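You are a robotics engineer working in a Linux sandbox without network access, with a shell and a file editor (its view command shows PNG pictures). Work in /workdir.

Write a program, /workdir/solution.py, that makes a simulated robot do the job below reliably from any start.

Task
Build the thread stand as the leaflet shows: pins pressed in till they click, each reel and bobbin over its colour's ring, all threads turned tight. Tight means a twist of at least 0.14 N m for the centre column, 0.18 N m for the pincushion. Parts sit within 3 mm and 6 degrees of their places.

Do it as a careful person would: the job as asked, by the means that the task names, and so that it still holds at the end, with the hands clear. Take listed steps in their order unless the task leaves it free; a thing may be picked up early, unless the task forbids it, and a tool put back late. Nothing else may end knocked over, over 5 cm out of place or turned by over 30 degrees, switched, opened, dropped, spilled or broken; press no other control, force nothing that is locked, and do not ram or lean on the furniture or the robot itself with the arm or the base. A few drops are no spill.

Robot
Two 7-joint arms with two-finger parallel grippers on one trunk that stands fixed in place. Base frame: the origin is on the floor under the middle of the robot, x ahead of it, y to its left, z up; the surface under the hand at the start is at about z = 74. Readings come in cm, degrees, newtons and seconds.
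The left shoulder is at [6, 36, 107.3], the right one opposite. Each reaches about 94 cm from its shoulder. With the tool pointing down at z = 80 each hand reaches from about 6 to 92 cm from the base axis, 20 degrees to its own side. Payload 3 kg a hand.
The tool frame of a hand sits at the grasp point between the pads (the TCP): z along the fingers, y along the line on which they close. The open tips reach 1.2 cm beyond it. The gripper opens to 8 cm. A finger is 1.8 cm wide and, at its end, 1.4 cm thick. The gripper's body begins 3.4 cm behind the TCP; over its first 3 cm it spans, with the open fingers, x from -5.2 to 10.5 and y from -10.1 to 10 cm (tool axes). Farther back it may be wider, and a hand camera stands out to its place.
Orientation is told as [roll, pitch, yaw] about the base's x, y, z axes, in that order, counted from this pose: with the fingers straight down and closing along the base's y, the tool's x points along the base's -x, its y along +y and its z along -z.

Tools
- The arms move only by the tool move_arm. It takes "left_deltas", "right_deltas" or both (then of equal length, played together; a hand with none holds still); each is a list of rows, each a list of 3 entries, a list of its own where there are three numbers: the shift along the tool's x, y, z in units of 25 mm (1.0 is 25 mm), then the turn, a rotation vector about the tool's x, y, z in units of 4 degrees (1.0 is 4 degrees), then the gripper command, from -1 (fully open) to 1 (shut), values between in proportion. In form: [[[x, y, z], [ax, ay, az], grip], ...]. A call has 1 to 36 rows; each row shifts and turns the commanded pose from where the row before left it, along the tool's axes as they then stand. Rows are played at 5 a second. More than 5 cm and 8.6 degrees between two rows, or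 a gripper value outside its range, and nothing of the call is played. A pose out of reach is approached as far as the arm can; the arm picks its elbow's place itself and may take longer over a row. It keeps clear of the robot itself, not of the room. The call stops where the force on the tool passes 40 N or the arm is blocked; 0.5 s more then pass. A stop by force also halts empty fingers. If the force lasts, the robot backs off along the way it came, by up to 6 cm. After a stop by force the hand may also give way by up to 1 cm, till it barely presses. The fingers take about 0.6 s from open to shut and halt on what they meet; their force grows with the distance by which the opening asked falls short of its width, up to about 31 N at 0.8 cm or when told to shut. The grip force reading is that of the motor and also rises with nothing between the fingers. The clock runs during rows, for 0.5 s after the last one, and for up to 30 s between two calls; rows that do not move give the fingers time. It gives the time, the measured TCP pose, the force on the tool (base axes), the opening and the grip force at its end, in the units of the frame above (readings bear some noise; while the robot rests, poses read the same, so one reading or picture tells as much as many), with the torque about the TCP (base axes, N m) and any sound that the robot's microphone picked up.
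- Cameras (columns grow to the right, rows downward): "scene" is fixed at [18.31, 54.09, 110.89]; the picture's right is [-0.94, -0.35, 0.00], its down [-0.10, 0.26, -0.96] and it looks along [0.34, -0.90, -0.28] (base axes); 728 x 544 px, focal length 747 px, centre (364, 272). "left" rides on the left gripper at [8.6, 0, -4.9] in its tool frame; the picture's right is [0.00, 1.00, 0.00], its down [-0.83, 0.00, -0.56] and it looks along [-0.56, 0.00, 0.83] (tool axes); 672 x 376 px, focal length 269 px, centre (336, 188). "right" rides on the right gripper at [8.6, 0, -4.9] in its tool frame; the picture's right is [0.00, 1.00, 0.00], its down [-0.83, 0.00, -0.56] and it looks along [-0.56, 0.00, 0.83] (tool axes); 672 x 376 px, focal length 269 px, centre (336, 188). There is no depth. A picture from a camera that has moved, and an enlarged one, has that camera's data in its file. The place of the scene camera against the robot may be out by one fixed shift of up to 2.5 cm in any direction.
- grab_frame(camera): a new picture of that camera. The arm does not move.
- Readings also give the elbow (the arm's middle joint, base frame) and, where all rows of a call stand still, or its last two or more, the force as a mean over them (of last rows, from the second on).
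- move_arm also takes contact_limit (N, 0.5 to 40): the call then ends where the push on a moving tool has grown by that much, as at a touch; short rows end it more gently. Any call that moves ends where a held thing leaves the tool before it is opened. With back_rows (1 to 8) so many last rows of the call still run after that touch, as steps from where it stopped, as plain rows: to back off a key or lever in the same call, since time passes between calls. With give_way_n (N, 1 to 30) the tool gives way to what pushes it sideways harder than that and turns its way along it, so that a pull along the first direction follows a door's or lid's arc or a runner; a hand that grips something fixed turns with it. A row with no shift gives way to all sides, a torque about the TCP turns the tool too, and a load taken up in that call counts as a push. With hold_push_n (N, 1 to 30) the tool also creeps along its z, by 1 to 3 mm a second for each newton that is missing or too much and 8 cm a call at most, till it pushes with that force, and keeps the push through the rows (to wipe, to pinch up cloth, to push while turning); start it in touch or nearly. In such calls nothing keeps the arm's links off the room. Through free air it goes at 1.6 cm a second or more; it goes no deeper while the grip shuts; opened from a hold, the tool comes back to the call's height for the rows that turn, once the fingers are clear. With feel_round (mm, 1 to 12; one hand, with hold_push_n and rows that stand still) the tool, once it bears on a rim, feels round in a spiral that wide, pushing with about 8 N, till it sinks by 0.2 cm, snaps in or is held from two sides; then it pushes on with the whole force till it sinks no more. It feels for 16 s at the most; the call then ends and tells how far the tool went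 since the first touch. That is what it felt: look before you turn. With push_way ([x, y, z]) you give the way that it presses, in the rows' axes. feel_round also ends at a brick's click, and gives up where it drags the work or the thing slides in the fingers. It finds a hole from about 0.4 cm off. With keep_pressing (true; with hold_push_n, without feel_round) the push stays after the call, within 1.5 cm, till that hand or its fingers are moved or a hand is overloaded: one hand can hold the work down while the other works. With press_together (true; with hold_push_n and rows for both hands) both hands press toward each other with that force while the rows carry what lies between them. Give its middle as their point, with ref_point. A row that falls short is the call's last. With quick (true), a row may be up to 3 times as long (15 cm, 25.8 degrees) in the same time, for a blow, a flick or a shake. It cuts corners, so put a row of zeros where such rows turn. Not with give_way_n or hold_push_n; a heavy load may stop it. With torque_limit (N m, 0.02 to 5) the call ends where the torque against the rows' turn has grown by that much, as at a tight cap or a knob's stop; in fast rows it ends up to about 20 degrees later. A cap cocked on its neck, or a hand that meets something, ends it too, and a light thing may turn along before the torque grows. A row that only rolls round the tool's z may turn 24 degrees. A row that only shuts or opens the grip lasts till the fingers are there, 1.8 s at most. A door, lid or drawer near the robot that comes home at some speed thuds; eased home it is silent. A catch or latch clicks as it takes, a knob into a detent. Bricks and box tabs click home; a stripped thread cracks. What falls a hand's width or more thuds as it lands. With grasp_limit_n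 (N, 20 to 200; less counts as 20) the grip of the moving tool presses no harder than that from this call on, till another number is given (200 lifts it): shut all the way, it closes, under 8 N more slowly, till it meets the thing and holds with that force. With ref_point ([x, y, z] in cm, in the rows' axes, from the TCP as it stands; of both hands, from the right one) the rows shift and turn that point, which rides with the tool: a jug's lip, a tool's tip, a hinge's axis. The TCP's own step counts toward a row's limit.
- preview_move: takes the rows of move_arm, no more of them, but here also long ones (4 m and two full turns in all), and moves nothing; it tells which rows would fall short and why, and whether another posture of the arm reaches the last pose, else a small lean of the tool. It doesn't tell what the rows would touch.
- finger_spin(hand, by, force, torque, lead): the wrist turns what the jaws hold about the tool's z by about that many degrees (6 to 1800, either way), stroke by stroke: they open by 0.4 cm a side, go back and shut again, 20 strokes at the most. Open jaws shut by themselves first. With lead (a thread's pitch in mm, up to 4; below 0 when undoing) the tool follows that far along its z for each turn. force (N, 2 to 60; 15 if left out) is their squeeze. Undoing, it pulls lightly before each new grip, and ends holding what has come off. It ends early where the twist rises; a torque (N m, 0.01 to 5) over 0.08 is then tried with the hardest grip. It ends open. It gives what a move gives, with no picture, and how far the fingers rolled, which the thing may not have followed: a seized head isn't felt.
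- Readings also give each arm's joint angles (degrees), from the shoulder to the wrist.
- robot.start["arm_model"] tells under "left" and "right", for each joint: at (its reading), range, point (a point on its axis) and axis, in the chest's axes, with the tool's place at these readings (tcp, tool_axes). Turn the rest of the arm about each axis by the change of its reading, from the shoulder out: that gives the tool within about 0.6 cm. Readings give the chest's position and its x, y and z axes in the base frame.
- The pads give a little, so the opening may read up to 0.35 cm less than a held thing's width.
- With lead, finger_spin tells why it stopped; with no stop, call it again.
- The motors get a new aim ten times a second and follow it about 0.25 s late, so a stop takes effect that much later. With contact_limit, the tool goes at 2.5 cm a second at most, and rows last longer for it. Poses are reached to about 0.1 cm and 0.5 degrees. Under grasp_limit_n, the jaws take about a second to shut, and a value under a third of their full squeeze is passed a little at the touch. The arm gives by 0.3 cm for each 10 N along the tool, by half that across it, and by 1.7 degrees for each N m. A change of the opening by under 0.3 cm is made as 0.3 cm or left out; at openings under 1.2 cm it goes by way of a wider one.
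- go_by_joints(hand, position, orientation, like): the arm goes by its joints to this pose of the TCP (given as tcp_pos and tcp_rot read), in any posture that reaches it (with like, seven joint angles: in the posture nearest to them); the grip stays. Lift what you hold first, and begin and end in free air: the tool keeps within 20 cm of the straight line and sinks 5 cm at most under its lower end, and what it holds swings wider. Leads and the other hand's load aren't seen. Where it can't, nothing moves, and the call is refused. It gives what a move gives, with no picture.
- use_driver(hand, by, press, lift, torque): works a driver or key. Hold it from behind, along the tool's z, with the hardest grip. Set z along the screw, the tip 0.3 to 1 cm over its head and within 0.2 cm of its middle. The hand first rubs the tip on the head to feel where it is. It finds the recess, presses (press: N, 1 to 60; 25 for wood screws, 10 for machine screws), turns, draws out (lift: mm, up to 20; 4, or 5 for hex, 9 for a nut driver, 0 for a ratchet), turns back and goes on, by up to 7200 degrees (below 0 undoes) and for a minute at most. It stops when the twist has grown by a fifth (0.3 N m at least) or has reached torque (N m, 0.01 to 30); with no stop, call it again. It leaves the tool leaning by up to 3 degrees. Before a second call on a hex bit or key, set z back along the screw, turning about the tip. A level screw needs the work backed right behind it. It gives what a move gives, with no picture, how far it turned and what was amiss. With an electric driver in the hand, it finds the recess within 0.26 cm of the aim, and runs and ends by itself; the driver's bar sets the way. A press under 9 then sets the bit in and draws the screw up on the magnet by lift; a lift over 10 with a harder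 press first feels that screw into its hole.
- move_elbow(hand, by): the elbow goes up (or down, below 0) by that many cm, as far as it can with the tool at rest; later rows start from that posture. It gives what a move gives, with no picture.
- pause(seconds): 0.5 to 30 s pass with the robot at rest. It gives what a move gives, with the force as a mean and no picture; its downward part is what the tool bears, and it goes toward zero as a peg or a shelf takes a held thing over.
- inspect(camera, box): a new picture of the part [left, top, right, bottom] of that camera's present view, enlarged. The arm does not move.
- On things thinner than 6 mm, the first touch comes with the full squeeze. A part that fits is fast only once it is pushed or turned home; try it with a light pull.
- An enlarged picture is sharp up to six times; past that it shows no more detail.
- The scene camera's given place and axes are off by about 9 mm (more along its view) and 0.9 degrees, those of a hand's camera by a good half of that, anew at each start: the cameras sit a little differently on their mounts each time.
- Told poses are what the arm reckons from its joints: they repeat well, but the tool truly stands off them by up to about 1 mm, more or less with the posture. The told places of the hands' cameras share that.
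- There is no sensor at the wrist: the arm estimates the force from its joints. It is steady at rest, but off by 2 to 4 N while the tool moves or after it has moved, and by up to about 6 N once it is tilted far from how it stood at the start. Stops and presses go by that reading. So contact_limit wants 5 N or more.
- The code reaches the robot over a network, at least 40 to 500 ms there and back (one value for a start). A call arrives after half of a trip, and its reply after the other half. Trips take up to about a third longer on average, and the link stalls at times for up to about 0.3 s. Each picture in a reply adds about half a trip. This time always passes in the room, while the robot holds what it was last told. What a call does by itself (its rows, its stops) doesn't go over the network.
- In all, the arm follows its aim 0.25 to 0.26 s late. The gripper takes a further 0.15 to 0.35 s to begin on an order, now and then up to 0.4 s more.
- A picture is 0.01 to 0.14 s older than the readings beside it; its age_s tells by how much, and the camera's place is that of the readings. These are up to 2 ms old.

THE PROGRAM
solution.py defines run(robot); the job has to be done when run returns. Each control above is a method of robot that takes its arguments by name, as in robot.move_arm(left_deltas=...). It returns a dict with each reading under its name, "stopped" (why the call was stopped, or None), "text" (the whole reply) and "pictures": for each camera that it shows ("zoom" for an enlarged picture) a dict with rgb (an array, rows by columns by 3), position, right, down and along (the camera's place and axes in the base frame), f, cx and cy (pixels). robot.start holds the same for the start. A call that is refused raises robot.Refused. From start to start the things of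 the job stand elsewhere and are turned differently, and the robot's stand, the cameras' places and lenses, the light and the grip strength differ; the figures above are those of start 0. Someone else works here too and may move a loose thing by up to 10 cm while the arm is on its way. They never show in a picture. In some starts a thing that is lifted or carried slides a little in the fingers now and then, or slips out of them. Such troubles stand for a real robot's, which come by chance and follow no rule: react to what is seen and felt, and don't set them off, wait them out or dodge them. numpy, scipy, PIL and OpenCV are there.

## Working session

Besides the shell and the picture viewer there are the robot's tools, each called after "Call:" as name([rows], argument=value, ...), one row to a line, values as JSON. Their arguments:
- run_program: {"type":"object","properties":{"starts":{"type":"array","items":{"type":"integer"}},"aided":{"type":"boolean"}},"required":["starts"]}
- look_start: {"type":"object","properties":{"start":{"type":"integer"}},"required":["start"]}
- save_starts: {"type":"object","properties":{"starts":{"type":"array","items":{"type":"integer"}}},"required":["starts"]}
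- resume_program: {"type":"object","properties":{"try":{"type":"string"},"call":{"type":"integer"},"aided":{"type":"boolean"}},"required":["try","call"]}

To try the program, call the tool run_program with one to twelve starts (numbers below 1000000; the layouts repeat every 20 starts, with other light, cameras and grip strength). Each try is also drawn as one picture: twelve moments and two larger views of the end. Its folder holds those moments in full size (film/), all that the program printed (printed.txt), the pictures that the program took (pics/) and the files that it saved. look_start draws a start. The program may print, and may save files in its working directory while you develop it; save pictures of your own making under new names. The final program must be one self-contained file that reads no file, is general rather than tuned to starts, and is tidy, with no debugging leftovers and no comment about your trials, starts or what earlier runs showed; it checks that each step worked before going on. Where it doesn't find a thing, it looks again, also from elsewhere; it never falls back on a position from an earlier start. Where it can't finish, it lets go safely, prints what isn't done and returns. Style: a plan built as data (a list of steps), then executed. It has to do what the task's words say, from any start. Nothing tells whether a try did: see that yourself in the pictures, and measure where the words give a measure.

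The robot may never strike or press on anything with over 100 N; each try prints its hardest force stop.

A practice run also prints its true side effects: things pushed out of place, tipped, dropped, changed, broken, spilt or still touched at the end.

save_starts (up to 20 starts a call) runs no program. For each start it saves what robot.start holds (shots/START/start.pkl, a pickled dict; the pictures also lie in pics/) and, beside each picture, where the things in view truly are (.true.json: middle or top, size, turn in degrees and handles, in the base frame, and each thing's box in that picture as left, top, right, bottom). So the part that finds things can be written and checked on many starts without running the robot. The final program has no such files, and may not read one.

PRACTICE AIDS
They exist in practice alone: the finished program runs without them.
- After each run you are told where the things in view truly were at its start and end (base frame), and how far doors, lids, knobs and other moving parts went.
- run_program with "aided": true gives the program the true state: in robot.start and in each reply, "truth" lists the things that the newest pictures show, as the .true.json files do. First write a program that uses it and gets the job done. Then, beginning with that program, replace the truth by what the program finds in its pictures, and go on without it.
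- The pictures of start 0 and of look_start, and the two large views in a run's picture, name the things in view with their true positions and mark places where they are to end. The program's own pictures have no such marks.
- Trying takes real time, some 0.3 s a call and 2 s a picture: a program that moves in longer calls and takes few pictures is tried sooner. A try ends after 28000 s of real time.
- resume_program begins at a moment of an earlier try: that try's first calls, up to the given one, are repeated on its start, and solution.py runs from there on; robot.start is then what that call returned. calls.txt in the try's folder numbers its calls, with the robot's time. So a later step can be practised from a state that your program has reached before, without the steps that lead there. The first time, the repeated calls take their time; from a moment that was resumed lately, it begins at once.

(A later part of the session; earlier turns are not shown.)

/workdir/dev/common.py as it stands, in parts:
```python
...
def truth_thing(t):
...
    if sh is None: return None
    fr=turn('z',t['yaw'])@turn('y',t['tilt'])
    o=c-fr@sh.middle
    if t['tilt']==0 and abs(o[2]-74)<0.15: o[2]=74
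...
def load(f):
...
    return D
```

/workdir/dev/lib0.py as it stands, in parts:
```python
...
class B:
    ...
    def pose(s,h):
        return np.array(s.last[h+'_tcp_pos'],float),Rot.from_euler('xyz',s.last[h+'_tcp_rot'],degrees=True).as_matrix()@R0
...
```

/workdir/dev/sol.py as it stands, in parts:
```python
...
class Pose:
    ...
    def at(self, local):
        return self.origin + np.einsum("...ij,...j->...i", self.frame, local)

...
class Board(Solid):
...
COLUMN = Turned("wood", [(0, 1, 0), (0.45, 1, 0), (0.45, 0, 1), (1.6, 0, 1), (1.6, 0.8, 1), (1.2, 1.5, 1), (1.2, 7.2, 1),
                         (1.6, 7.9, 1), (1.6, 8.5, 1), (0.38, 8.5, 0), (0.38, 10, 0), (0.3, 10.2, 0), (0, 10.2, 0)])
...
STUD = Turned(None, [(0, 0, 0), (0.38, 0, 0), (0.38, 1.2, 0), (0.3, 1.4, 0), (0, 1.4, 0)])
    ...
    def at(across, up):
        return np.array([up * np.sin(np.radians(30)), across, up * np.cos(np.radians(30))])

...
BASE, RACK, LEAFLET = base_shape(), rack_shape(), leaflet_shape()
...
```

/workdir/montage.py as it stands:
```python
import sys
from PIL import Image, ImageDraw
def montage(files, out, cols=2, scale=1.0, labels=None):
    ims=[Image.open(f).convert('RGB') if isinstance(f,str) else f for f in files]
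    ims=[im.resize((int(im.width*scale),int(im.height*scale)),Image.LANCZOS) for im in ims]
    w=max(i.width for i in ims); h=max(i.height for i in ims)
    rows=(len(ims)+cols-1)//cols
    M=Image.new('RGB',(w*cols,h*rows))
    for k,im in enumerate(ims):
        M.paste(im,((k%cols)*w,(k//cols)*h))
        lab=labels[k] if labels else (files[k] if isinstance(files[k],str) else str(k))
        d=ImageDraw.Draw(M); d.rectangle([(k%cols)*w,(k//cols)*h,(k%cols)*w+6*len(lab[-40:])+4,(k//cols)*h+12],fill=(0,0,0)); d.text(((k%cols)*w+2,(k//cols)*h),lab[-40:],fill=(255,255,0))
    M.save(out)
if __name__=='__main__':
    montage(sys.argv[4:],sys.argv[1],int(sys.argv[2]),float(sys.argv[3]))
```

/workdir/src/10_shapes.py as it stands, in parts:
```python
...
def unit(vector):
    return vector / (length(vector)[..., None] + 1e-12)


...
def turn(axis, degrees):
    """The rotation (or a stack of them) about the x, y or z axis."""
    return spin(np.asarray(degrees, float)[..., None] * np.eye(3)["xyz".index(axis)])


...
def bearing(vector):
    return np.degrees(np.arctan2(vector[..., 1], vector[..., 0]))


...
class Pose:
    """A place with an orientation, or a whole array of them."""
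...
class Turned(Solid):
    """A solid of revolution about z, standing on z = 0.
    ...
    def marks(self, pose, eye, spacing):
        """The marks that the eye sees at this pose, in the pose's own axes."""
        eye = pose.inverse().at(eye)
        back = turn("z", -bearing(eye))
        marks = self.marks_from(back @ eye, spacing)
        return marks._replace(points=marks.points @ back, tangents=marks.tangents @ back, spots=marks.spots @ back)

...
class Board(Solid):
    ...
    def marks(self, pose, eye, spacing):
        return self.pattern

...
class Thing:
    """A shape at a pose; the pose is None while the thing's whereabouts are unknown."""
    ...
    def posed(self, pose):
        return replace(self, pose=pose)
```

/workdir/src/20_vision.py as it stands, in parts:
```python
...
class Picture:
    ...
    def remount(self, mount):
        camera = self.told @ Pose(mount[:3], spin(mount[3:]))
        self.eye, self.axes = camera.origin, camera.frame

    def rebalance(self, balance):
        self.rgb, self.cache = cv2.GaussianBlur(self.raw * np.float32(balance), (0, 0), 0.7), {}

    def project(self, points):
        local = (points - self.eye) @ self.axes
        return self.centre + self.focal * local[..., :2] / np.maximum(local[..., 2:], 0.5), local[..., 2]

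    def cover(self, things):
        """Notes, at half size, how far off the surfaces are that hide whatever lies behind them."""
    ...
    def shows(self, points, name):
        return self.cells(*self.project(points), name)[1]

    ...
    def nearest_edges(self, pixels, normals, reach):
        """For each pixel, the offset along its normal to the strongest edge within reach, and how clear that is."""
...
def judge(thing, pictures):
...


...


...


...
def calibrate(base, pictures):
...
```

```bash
                index, seen, tangents = index[:, count:], seen[:, count:], np.float32(marks.tangents[some]) @ into
                dx, dy = np.moveaxis(tangents[..., :2] - flat[:, count:] * tangents[..., 2:], -1, 0)
                agree = ((dx * dx - dy * dy) * cosine[index] + 2 * dx * dy * sine[index]) / (dx * dx + dy * dy + 1e-6)
                weights = marks.weights[some] / marks.weights[some].sum()
                sums[2, rows] += (agree * seen) @ weights
                sums[3, rows] += seen @ weights
    return Match(sums[2] / np.maximum(sums[3], 0.7), (sums[0] + 0.05) / (sums[1] + 0.05), sums[3])


def judge(thing, pictures):
    return Match(*(value[0] for value in rate(thing, thing.pose[None], pictures, 0.1)))


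def merit(match):
    return match.edges * (0.3 + 0.7 * match.colour)


def edge_misses(thing, picture, reach):
    """Pairs the thing's edges with those in the picture; gives a function that measures the misses at any pose."""
    scale = picture.focal / max(length(thing.centre - picture.eye), 4)
    marks = thing.shape.marks(thing.pose, picture.eye, np.clip(4 / scale, 0.08, 0.3))
    seen = picture.shows(thing.pose.at(marks.points), thing.name)
    points = marks.points[seen]
    pixels = picture.project(thing.pose.at(points))[0]
    tangents = picture.project(thing.pose.at(points + 0.01 * marks.tangents[seen]))[0] - pixels
    normals, reach = unit(tangents[:, ::-1] * [1, -1]), max(1.5, reach * scale)
    offsets, clear = picture.nearest_edges(pixels, normals, reach)
    goals, weights = pixels + normals * offsets[:, None], np.sqrt(clear * marks.weights[seen])

    def misses(pose):
        miss = dot(picture.project(pose.at(points))[0] - goals, normals) / max(0.5, 0.3 * reach)
        return weights * np.sign(miss) * np.sqrt(np.log1p(miss * miss))

    return misses


def ways(shifts, turns=(0, 0, 0), frame=np.eye(3)):
    """The motions, along and about the frame's axes, that a fit may make; each is as large as is to be expected."""
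    rows = np.diag(np.concatenate([shifts, turns]).astype(float))
    return (rows.reshape(6, 2, 3) @ frame.T).reshape(6, 6)[rows.any(1)]


def nudge(thing, motion):
    """The pose that shifts the thing, and turns it about its centre, by this motion."""
    return Pose(thing.centre + motion[:3], spin(motion[3:])) @ Pose(-thing.centre)


def fit(thing, pictures, freedom, reaches=(0.25, 0.12, 0.06), riders=()):
    """The thing, moved in the ways of its freedom till its edges and its riders' lie on those in the pictures."""
    amounts = np.zeros(len(freedom))
    for reach in reaches:
        motion = nudge(thing, amounts @ freedom)
        pairs = [(member.pose, edge_misses(member.posed(motion @ member.pose), picture, reach))
                 for member in (thing, *riders) for picture in pictures]

        def all_misses(trial):
            moved = nudge(thing, trial @ freedom)
            return np.concatenate([trial] + [misses(moved @ pose) for pose, misses in pairs])

        amounts = least_squares(all_misses, amounts, max_nfev=12).x
    return thing.posed(nudge(thing, amounts @ freedom) @ thing.pose)


def search(thing, poses, pictures, coarseness, freedom, finalists=4):
    """The thing at the best of the poses, refined, with its merit; the poses lie about that coarseness apart."""
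    for most, keep in ((12, 30000), (30, 2000)):
        if len(poses) > keep:
            match = rate(thing, poses, pictures, 1.5 * coarseness, most)
            poses = poses[np.argsort(-merit(match))[:keep]]
    merits, centres = merit(rate(thing, poses, pictures, coarseness)), poses.at(thing.shape.middle)
    results = [(thing, 0.0)]
    while len(results) <= finalists and merits.max(initial=0) > max(0.1, 0.5 * max(score for _, score in results)):
        best = merits.argmax()
        rough = thing.posed(poses[best])
        showing = [picture for picture in pictures if picture.shows(rough.skin, thing.name).any()]
        found = fit(rough, showing, freedom, (coarseness, 0.5 * coarseness, 0.2 * coarseness, 0.05))
        results.append((found, merit(judge(found, pictures))))
        alike = np.einsum("nij,ij->n", poses.frame, poses.frame[best]) > 2.6
        merits[alike & (length(centres - centres[best]) < 2.5 * coarseness)] = 0
    return max(results, key=lambda result: result[1])


def resting(shape, places, frames, floor):
    """Poses with each frame, and the shape's middle over each place, that rest on a floor of this height."""
    frames = np.reshape(frames, (-1, 3, 3))
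    offsets = -(frames @ shape.middle)
    offsets[:, 2] = floor - (shape.skin @ frames[:, 2].T).min(0)
    origins = np.column_stack([places, np.zeros(len(places))])[:, None] + offsets
    return Pose(origins.reshape(-1, 3), np.tile(frames, (len(places), 1, 1)))


def around(centre, reach, spacing):
    places = lattice(*[spread(-reach, reach, spacing)] * 2)
    return centre[:2] + places[length(places) <= reach]


def calibrate(base, pictures):
    """The mount error of the camera that took these pictures of the base, and the base where it truly is."""
    rings = [(*place, DECK) for place in RINGS.values()]
    freedom = ways((2, 2, 0.02), (0, 0, 20))
    sightings = []
    for picture in pictures:
        poses = resting(BASE, around(base.centre, 3.5, 0.4), base.pose.frame @ turn("z", [-4, 0, 4]), TABLE)
        seen, score = search(base, poses, [picture], 0.5, ways((0.5, 0.5, 0.5), (0, 0, 5)), finalists=1)
        if score > 0.3:
            sightings.append((picture, picture.project(seen.pose.at(rings))[0]))
    if len(sightings) < 3:
        raise Trouble("too few pictures show the base's rings")

    def apply(trial):
        for picture in pictures:
            picture.remount(0.5 * trial[:6])
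        return nudge(base, trial[6:] @ freedom) @ base.pose

    def ring_misses(trial):
        centres = apply(trial).at(rings)
        return np.concatenate([trial] + [(picture.project(centres)[0] - pixels).ravel() for picture, pixels in sightings])

    values = least_squares(ring_misses, np.zeros(10), loss="soft_l1").x
    for reach in (0.25, 0.12, 0.06):
        moved = base.posed(apply(values))
        pairs = [edge_misses(moved, picture, reach) for picture, _ in sightings]

        def all_misses(trial):
            pose = apply(trial)
            return np.concatenate([trial] + [0.5 * misses(pose) for misses in pairs])

        values = least_squares(all_misses, values, max_nfev=20).x
    return 0.5 * values[:6], base.posed(apply(values))


def colour_balance(base, pictures):
    """The gains for red, green and blue that take the camera's cast out of the table round the base."""
    points = np.vstack([circle(radius, TABLE, 60) for radius in (13, 15, 17)]) + base.centre * LEVEL
    samples = []
    for picture in pictures:
        index, seen = picture.cells(*picture.project(points), "table")
        samples.append(picture.raw.reshape(-1, 3)[index[seen]] + 1)
    samples = np.vstack(samples)
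    return np.clip(TABLE_TINT / np.median(samples / samples[:, 1:2], 0), 0.85, 1.18)


E
cat > src/30_arm.py <<'E'
# ---------------------------------------------------------------- the arms

DOWN = turn("y", 180)
CAMERA, CAMERA_AXIS = np.array([8.6, 0, -4.9]), np.array([-0.5625, 0, 0.8268])
UPPER_ARM, FOREARM, ELBOW_OFFSET, WRIST_OFFSET, HAND_LENGTH = 31.6, 38.4, 8.25, 8.8, 20.7

# The hand in the tool's axes, as ranges of x, |y| and z. A finger's y counts from its pad.
FINGER = [((-0.9, 0.9), (0, 1.4), (-0.7, 1.2)), ((-1, 1), (0.2, 2.1), (-2, -0.7)), ((-1, 1), (0.5, 2.7), (-3.4, -2))]
BODY = [((-2.2, 2.2), (-1, 10.3), (-5, -3.3)), ((-2.8, 2.8), (-1, 10.4), (-10, -5)), ((-5.6, 0), (-1, 1.8), (-8.4, -4.2)),
        ((7.1, 11.4), (-1, 1.6), (-8.1, -4.4)), ((0, 9), (-1, 1.2), (-13, -6)), ((-6, 6), (-1, 9.8), (-17, -9.8)),
        ((-7, 7), (-1, 7), (-28, -17))]


def finger_boxes(opening):
    return [(x, np.add(y, opening / 2), z) for x, y, z in FINGER]


def fingers_at(tool, opening):
    skin = np.vstack([lattice(*(spread(low + 0.15, high - 0.15, 0.4) for low, high in box)) for box in finger_boxes(opening)])
    return Thing("fingers", Solid(np.vstack([skin, skin * [1, -1, 1]]), 0.45), tool)


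E
./build.sh; cat > dev/common.py <<'E'
import sys,time,pickle,glob,os; sys.path.insert(0,'/workdir/dev'); sys.path.insert(0,'/workdir')
from sol import *
from PIL import Image, ImageDraw
from montage import montage
def overlay(pic,things,scale=1,spacing=0.12,color=(0,255,0),mask=False):
    rgb=pic.raw.copy()
    if mask:
        near=np.min(list(pic.layers.values()),0).repeat(2,0).repeat(2,1)[:pic.size[1],:pic.size[0]]; rgb[np.isfinite(near)]*=0.6
    im=Image.fromarray(np.clip(rgb,0,255).astype(np.uint8)).resize(tuple(int(v*scale) for v in pic.size),Image.LANCZOS); d=ImageDraw.Draw(im)
    for t in things:
        if t is None or t.pose is None or not hasattr(t.shape,'marks'): continue
        m=t.shape.marks(t.pose,pic.eye,spacing); W=t.pose.at(m.points)
        px,dep=pic.project(W); ok=pic.shows(W,t.name)
        for (u,v),w,o in zip((px+0.5)*scale,m.weights,ok):
            if o: d.point([u,v],fill=color if w>0.9 else (255,0,255))
    return im
SH={'centre column':COLUMN,'reel pin':PIN,'thimble':THIMBLE,'button dish':DISH,'pincushion':CUSHION}
for h in RINGS: SH[h+' reel']=reel_shape(h); SH[h+' bobbin']=bobbin_shape(h)
def truth_thing(t):
    n=t['name']; c=np.array(t['centre'],float); sh=SH.get(n)
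    if sh is None: return None
    fr=turn('z',t['yaw'])@turn('y',t['tilt'])
    o=c-fr@sh.middle
    if t['tilt']==0 and abs(o[2]-74)<0.15: o[2]=74
    return Thing(n,sh,Pose(o,fr))
def load(f):
    D=pickle.load(open(f,'rb')); w=8 if '009_' in f else 0
    D['pics']=[(k,Picture(s,np.zeros(6),(1,1,1),fingers_at(Pose(*tp),w))) for k,s,tp in D['shots']]
    return D
E
cat > dev/t9.py <<'E'
from common import *
files=sorted(glob.glob('/workdir/runs/0*/data.pkl'))
if len(sys.argv)>1: files=[f for f in files if any(f'start{a}/' in f for a in sys.argv[1:])]
FLAT=ways((.5,.5,0),(0,0,5))
for f in files:
    D=load(f); t0=time.time(); P=lambda *ks:[p for k,p in D['pics'] if k in ks]
    T={t['name']:t for t in D['truth']}; rc=np.mean([t['centre'] for t in D['truth'] if t['name']=='reel pin'],0)
    b,m=search(Thing('base',BASE),resting(BASE,lattice(spread(30,90,.8),spread(-60,15,.8)),turn('z',np.arange(0,360,7.5)),TABLE),P('far'),0.8,ways((.5,.5,.5),(0,0,5)))
    b=b.posed(Pose(np.append(b.pose.origin[:2],TABLE),b.pose.frame))
    allp=P('far','near','cal'); mount,b=calibrate(b,[p for p in allp if p.shows(b.skin,'base').mean()>0.6])
    bal=colour_balance(b,P('far','cal'))
    for p in allp: p.remount(mount); p.rebalance(bal)
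    known=[b]
    def covered(*ks):
        for p in P(*ks): p.cover(known)
        return P(*ks)
    msg=f[18:25]+f' base {m:.2f} {length((b.centre-T["stand base"]["centre"])[:2]):.2f} {bal.round(2)}'
    rack,m=search(Thing('rack',RACK),resting(RACK,around(b.centre,38,.7),turn('z',np.arange(-90,90,6)),TABLE),covered('far'),0.7,FLAT)
    msg+=f' rack {m:.2f} {length((rack.centre-rc)[:2]):.1f}'
    leaf,m=search(Thing('leaflet',LEAFLET),resting(LEAFLET,rack.centre[:2]+lattice(spread(12,42,1),spread(-45,0,1)),turn('z',np.arange(-25,25,2.5)),TABLE),covered('far'),1.0,2*FLAT)
    msg+=f' leaf {m:.2f} |'
    known+=[leaf,rack]+[Thing(f'pin{i}',PIN,rack.pose@Pose((*h,0.5))) for i,h in enumerate(RACK_HOLES)]; t1=time.time()
    for n in ['button dish','pincushion']+[h+' reel' for h in RINGS]+['centre column','thimble']+[h+' bobbin' for h in RINGS]:
        sh=SH[n]; pics=covered('far','near'); c=float(np.clip(0.3*sh.size,0.35,0.7))
        places=rack.centre[:2]+lattice(spread(-24,25,c),spread(-56,20,c))
        low=np.vstack([k.skin for k in known]); low=low[low[:,2]<TABLE+4,:2]
        places=places[cKDTree(low).query(places)[0]>0.8*sh.radius]
        poses=resting(sh,places,turn('z',np.arange(0,360,12))@turn('y',90) if sh is COLUMN else np.eye(3),TABLE)
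        th,m=search(Thing(n,sh),poses,pics,c,FLAT if sh is COLUMN else ways((.5,.5,0)))
        err=length((th.centre-T[n]['centre'])[:2]) if n in T else -1
        th2,m2=search(Thing(n,sh),poses[length(poses.at(sh.middle)-th.centre)>4],pics,c,FLAT if sh is COLUMN else ways((.5,.5,0)))
        msg+=f' {n[:1]+n.split()[-1][:3]} {m*100:.0f}/{m2*100:.0f}'+('' if err<0.35 else f' ERR{err:.1f}')
        known.append(th)
    pickle.dump([(k.name,np.array(k.pose.origin),np.array(k.pose.frame)) for k in known],open(f.replace('data.pkl','world.pkl'),'wb'))
    print(msg,round(t1-t0,1),round(time.time()-t1,1),flush=True)
E
cd dev; export OMP_NUM_THREADS=1 OPENBLAS_NUM_THREADS=1; (python3 t9.py 20 21 22 23 24 25 26 27 28 29 > /tmp/o1 2>&1 &  python3 t9.py 30 31 32 33 34 35 36 37 38 39 > /tmp/o2 2>&1; wait); cat /tmp/o1 /tmp/o2
```

```text
start20 base 0.97 0.08 [0.99 1.   1.02] rack 0.74 0.1 leaf 0.67 | bdis 82/29 ppin 80/16 gree 86/28 bree 79/28 yree 86/28 rree 88/19 ccol 70/31 tthi 90/24 gbob 85/27 bbob 80/27 ybob 72/27 rbob 85/16 6.8 29.8
start21 base 0.95 0.15 [1.02 1.   0.96] rack 0.65 0.1 leaf 0.58 | bdis 78/41 ppin 70/11 gree 72/26 bree 48/26 yree 84/26 rree 73/17 ccol 67/25 tthi 82/21 gbob 64/26 bbob 66/26 ybob 62/26 rbob 84/10 6.4 27.6
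start22 base 0.60 0.10 [0.91 1.   1.06] rack 0.71 0.1 leaf 0.53 | bdis 75/20 ppin 80/12 gree 79/27 bree 78/27 yree 84/27 rree 80/19 ccol 61/22 tthi 77/25 gbob 76/26 bbob 75/26 ybob 78/26 rbob 83/0 8.4 36.6
start23 base 0.95 0.17 [1.03 1.   1.02] rack 0.73 0.2 leaf 0.75 | bdis 85/31 ppin 81/25 gree 83/28 bree 84/28 yree 87/28 rree 88/23 ccol 72/28 tthi 85/26 gbob 84/27 bbob 77/26 ybob 83/26 rbob 79/21 7.5 36.3
start24 base 0.96 0.16 [0.99 1.   1.06] rack 0.70 0.2 leaf 0.62 | bdis 81/0 ppin 79/11 gree 75/27 bree 81/28 yree 82/28 rree 81/10 ccol 57/25 tthi 75/21 gbob 76/27 bbob 84/27 ybob 54/27 rbob 87/24 5.8 29.6
start25 base 0.97 0.22 [1.01 1.   1.01] rack 0.77 0.3 leaf 0.71 | bdis 84/50 ppin 81/21 gree 87/28 bree 79/28 yree 89/27 rree 87/29 ccol 78/23 tthi 82/24 gbob 78/27 bbob 65/27 ybob 62/27 rbob 88/14 7.9 24.7
start26 base 0.97 0.06 [1.04 1.   0.99] rack 0.73 0.1 leaf 0.68 | bdis 83/38 ppin 78/15 gree 75/28 bree 82/28 yree 88/28 rree 86/30 ccol 71/21 tthi 81/26 gbob 70/27 bbob 84/27 ybob 81/27 rbob 81/10 6.0 27.4
start27 base 0.97 0.04 [0.98 1.   1.06] rack 0.76 0.1 leaf 0.74 | bdis 88/29 ppin 81/11 gree 88/28 bree 79/28 yree 86/28 rree 90/21 ccol 71/25 tthi 80/25 gbob 83/27 bbob 86/27 ybob 81/27 rbob 87/16 7.1 27.9
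start28 base 0.78 0.24 [1.16 1.   0.94] rack 0.71 0.2 leaf 0.58 | bdis 85/31 ppin 84/23 gree 80/27 bree 81/27 yree 89/27 rree 82/23 ccol 72/20 tthi 88/23 gbob 66/27 bbob 82/27 ybob 69/27 rbob 87/12 5.7 30.2
start29 base 0.94 0.12 [1.01 1.   1.02] rack 0.79 0.1 leaf 0.64 | bdis 87/20 ppin 86/18 gree 77/27 bree 80/27 yree 80/27 rree 87/20 ccol 67/35 tthi 80/28 gbob 87/27 bbob 81/26 ybob 82/26 rbob 72/17 8.7 28.8
start30 base 0.98 0.14 [1.02 1.   0.98] rack 0.76 0.2 leaf 0.65 | bdis 87/35 ppin 84/11 gree 74/28 bree 83/28 yree 87/28 rree 89/10 ccol 78/22 ERR1.8 tthi 78/29 gbob 85/27 bbob 83/26 ybob 74/26 rbob 77/6 8.1 34.4
start31 base 0.97 0.04 [1.   1.   1.01] rack 0.75 0.1 leaf 0.69 | bdis 85/30 ppin 87/22 gree 82/28 bree 80/28 yree 87/28 rree 90/21 ccol 75/26 tthi 80/26 gbob 62/26 bbob 71/26 ybob 80/24 rbob 75/12 5.9 27.7
start32 base 0.96 0.15 [0.97 1.   1.02] rack 0.73 0.2 leaf 0.64 | bdis 79/28 ppin 78/24 gree 68/28 bree 76/28 yree 87/28 rree 87/18 ccol 69/29 tthi 83/22 gbob 73/27 bbob 73/26 ybob 67/26 rbob 84/10 6.2 32.1
start33 base 0.92 0.13 [0.97 1.   1.04] rack 0.72 0.1 leaf 0.66 | bdis 81/29 ppin 78/10 gree 72/27 bree 81/27 yree 87/27 rree 84/21 ccol 71/29 tthi 88/24 gbob 74/26 bbob 80/25 ybob 69/25 rbob 79/16 7.9 27.5
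start34 base 0.93 0.12 [1.01 1.   1.02] rack 0.65 0.1 leaf 0.66 | bdis 82/25 ppin 82/12 gree 74/27 bree 76/27 yree 84/26 rree 80/20 ccol 70/20 tthi 81/32 gbob 68/27 bbob 83/26 ybob 83/24 rbob 76/0 8.1 34.4
start35 base 0.50 0.14 [1.   1.   1.06] rack 0.72 0.1 leaf 0.76 | bdis 83/25 ppin 79/24 gree 78/28 bree 74/28 yree 88/28 rree 90/22 ccol 73/25 tthi 85/27 gbob 85/27 bbob 81/27 ybob 77/27 rbob 86/22 6.6 25.9
start36 base 0.98 0.09 [1.   1.   1.01] rack 0.78 0.1 leaf 0.67 | bdis 85/28 ppin 84/12 gree 83/27 bree 73/27 yree 88/26 rree 80/19 ccol 68/24 tthi 79/26 gbob 83/28 bbob 82/26 ybob 73/26 rbob 83/13 5.6 34.8
start37 base 0.95 0.12 [0.91 1.   1.09] rack 0.67 0.1 leaf 0.59 | bdis 81/30 ppin 75/38 gree 67/26 bree 81/25 yree 79/24 rree 70/23 ccol 62/22 tthi 72/20 gbob 66/26 bbob 74/25 ybob 64/25 rbob 75/6 6.7 37.0
start38 base 0.97 0.02 [0.99 1.   1.09] rack 0.68 0.1 leaf 0.63 | bdis 80/19 ppin 80/11 gree 83/27 bree 79/27 yree 81/27 rree 85/22 ccol 66/20 tthi 82/26 gbob 77/26 bbob 71/26 ybob 77/26 rbob 86/10 6.3 28.4
start39 base 0.98 0.14 [0.99 1.   1.03] rack 0.80 0.1 leaf 0.64 | bdis 85/29 ppin 85/21 gree 76/29 bree 58/29 yree 88/29 rree 88/19 ccol 71/27 tthi 79/29 gbob 81/29 bbob 88/27 ybob 73/27 rbob 84/16 7.5 27.9
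```

```bash
cd /workdir; wc -l src/*.py; ls runs/*/world.pkl | wc -l; cat > dev/t13.py <<'E'
from common import *
FLAT=ways((.5,.5,0),(0,0,5))
for f in sorted(glob.glob('/workdir/runs/0*/data.pkl')):
    D=load(f); P=lambda *ks:[p for k,p in D['pics'] if k in ks]
    W={n:Pose(o,fr) for n,o,fr in pickle.load(open(f.replace('data.pkl','world.pkl'),'rb'))}
    b=Thing('base',BASE,W['base']); allp=P('far','near','cal'); mount,b=calibrate(b,[p for p in allp if p.shows(b.skin,'base').mean()>0.6])
    bal=colour_balance(b,P('far','cal')); pickle.dump((mount,bal),open(f.replace('data.pkl','cal.pkl'),'wb'))
    for p in allp: p.remount(mount); p.rebalance(bal)
    t=truth_thing([t for t in D['truth'] if t['name']=='centre column'][0]); pics=P('far','near')
    a=fit(t,pics,FLAT); fl=fit(t.posed(t.pose@Pose((0,0,8.5),turn('x',180))),pics,FLAT)
    print(f[18:25],np.round(judge(a,pics),2),np.round(judge(fl,pics),2),[round(float(merit(judge(a,[p]))-merit(judge(fl,[p]))),2) for p in pics if judge(a,[p]).shown>0.8])
E
cd dev; OMP_NUM_THREADS=1 python3 t13.py
```

```text
  347 src/10_shapes.py
  265 src/20_vision.py
   22 src/30_arm.py
  634 total
20
start20 [0.7  0.99 4.37] [0.63 0.99 4.2 ] [0.05, 0.09, 0.1, 0.09]
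start21 [0.68 0.98 3.79] [0.64 0.93 3.72] [0.06, 0.01, 0.1, 0.06]
start22 [0.61 0.99 5.46] [0.58 1.   5.25] [0.09, 0.02, 0.06, 0.09]
start23 [0.72 1.   3.06] [0.69 1.   2.9 ] [0.03, 0.11]
start24 [0.64 0.81 5.58] [0.62 0.8  5.3 ] [0.07, 0.09, -0.0, -0.01]
start25 [0.8  0.95 5.  ] [0.7  0.98 5.  ] [0.07, 0.1, 0.05, 0.08, 0.12]
start26 [0.71 0.99 4.  ] [0.6 1.  4. ] [0.1, 0.09, 0.12, 0.11]
start27 [0.72 0.96 5.46] [0.66 0.96 5.21] [0.12, 0.11, -0.06, 0.1]
start28 [0.72 1.   4.86] [0.68 0.96 4.94] [0.02, 0.06, 0.09, 0.04]
start29 [0.73 0.89 5.  ] [0.63 0.88 5.  ] [0.11, 0.13, 0.04, 0.07, 0.09]
start30 [0.74 0.96 3.09] [0.79 0.99 2.91] [-0.05, -0.04]
start31 [0.74 1.   5.49] [0.62 0.98 5.62] [0.08, 0.16, 0.15, 0.05, 0.08]
start32 [0.69 1.   2.7 ] [0.61 0.97 2.65] [0.12, 0.07]
start33 [0.71 0.98 4.  ] [0.64 0.98 4.  ] [0.08, 0.11, 0.11, -0.01]
start34 [0.7  1.   5.13] [0.6  1.   5.26] [0.12, 0.09, 0.13, 0.03, 0.02]
start35 [0.73 0.99 4.08] [0.66 0.99 3.88] [0.06, 0.01, 0.1, 0.17]
start36 [-0.07  0.85  3.42] [-0.06  0.87  3.51] [-0.03, 0.02]
start37 [0.66 0.91 4.92] [0.57 0.88 5.12] [0.01, 0.1, 0.05, 0.03]
start38 [0.65 1.   4.52] [0.54 1.   4.59] [0.03, 0.1, 0.07, 0.18]
start39 [0.72 0.98 5.08] [0.63 0.99 5.06] [0.12, 0.13, 0.14, 0.09, -0.02]
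```

```bash
cd /workdir; cat >> dev/common.py <<'E'
def loadcal(f):
    D=load(f); mount,bal=pickle.load(open(f.replace('data.pkl','cal.pkl'),'rb'))
    for k,p in D['pics']: p.remount(mount); p.rebalance(bal)
    D['W']={n:Pose(o,fr) for n,o,fr in pickle.load(open(f.replace('data.pkl','world.pkl'),'rb'))}
    D['P']=lambda *ks:[p for k,p in D['pics'] if k in ks]
    return D
def crop(p,things,c,r=48,scale=3):
    u,v=p.project(c)[0]; return overlay(p,things,scale,0.25).crop(tuple(int(scale*x) for x in (u-r,v-r,u+r,v+r)))
E
cat > dev/t14.py <<'E'
from common import *
ims=[]
for s in ('010_start30','011_start36','009_start24'):
    D=loadcal(f'/workdir/runs/{s}/data.pkl'); t=Thing('c',COLUMN,D['W']['centre column'])
    print([x for x in D['truth'] if x['name']=='centre column'],bearing(t.pose.axis))
    ims+=[crop(p,[t],t.centre,64,2.5) for p in D['P']('near','far') if judge(t,[p]).shown>0.5][-4:]
    while len(ims)%4: ims.append(Image.new('RGB',(10,10)))
montage(ims,'/workdir/pics/a.png',4,1)
E
cd dev; python3 t14.py
```

```text
[{'name': 'centre column', 'centre': [41.2, -32.1, 75.6], 'size': [3.2, 3.2, 10.2], 'yaw': -12.0, 'tilt': 90, 'foot_top_z': [74.0, 77.2]}] 168.4482857601144
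[{'name': 'centre column', 'centre': [47.9, -51.6, 75.6], 'size': [3.2, 3.2, 10.2], 'yaw': 166.0, 'tilt': 90, 'foot_top_z': [73.3, 77.9]}] 76.56827894887681
[{'name': 'centre column', 'centre': [51.6, -6.6, 75.6], 'size': [3.2, 3.2, 10.2], 'yaw': -6.0, 'tilt': 90, 'foot_top_z': [74.0, 77.2]}] -6.445405011179073
```

View /workdir/pics/a.png

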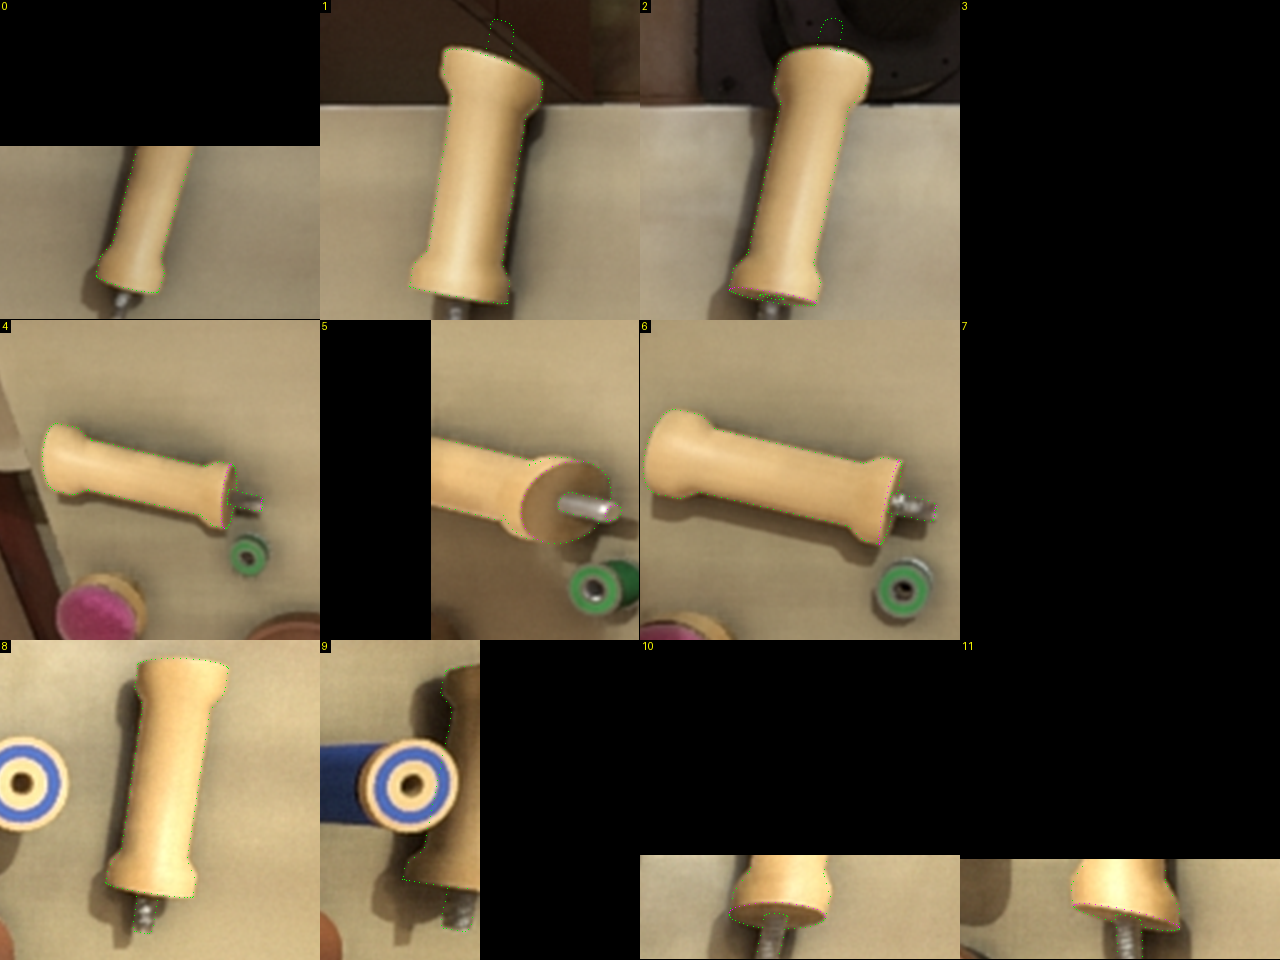

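```bash
cd /workdir; cat > dev/t13.py <<'E'
from common import *
FLAT=ways((.5,.5,0),(0,0,5))
data=[]
for f in sorted(glob.glob('/workdir/runs/0*/data.pkl')):
    D=loadcal(f); pics=D['P']('far','near')
    t=Thing('c',COLUMN,D['W']['centre column'])
    if 'start30' in f: t=fit(t.posed(t.pose@Pose((0,0,8.5),turn('x',180))),pics,FLAT)
    for p in pics: p.cover([t])
    e=[judge(Thing('stud',STUD,t.pose@q),pics) for q in (Pose((0,0,8.8)),Pose((0,0,-0.3),turn('x',180)))]
    print(f[18:25],[np.round([m.edges,m.shown],2).tolist() for m in e])
    data.append((t,[p for p in D['P']('near') if judge(t,[p]).shown>0.9]))
def score(x):
    sh=Turned("wood",[(0,1,0),(0.45,1,0),(0.45,0,1),(1.6,0,1),(1.6,x[0],1),(x[4],x[1],1),(x[4],x[2],1),(1.6,x[3],1),(1.6,8.5,1),(0.38,8.5,0),(0.38,10,0),(0.3,10.2,0),(0,10.2,0)])
    tot=[]
    for t,pics in data:
        for p in pics:
            m=sh.marks(t.pose,p.eye,0.15); w=t.pose.at(m.points); px=p.project(w)[0]; ok=p.shows(w,'c')
            n=unit((p.project(t.pose.at(m.points+0.01*m.tangents))[0]-px)[:,::-1]*[1,-1])
            off,clear=p.nearest_edges(px[ok],n[ok],3); tot.append((m.weights[ok]*clear*np.exp(-(off/1)**2)).sum()/m.weights[ok].sum())
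    return np.mean(tot)
x=np.array([.8,1.5,7.2,7.9,1.2]); best=score(x); print(best)
for step in (0.1,0.05):
    for i in range(5):
        for s in (1,-1):
            while True:
                y=x.copy(); y[i]+=s*step*(0.4 if i==4 else 1); v=score(y)
                if v>best: best,x=v,y
                else: break
print(best,x)
E
cd dev; OMP_NUM_THREADS=1 python3 t13.py
```

```text
start20 [[0.5, 2.28], [-0.06, 2.66]]
start21 [[0.42, 2.96], [-0.02, 0.78]]
start22 [[0.3, 2.42], [-0.04, 2.76]]
start23 [[0.41, 2.1], [0.06, 1.28]]
start24 [[0.34, 4.08], [-0.04, 2.56]]
start25 [[0.61, 2.43], [-0.05, 2.77]]
start26 [[0.46, 1.93], [-0.07, 2.12]]
start27 [[0.39, 3.87], [-0.04, 2.25]]
start28 [[0.43, 3.79], [-0.06, 1.22]]
start29 [[0.42, 2.9], [-0.06, 2.48]]
start30 [[0.36, 2.0], [0.09, 0.75]]
start31 [[0.46, 2.64], [-0.15, 3.55]]
start32 [[0.43, 2.13], [-0.08, 0.62]]
start33 [[0.27, 0.88], [-0.05, 2.96]]
start34 [[0.46, 1.94], [-0.13, 3.18]]
start35 [[0.42, 3.25], [-0.13, 1.49]]
start36 [[0.45, 3.75], [0.06, 0.56]]
start37 [[0.4, 2.94], [0.07, 2.37]]
start38 [[0.27, 2.17], [-0.05, 2.88]]
start39 [[0.5, 1.19], [-0.1, 3.72]]
0.7651501416871246
0.7849986224613511 [0.8  1.5  7.   7.75 1.2 ]
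```

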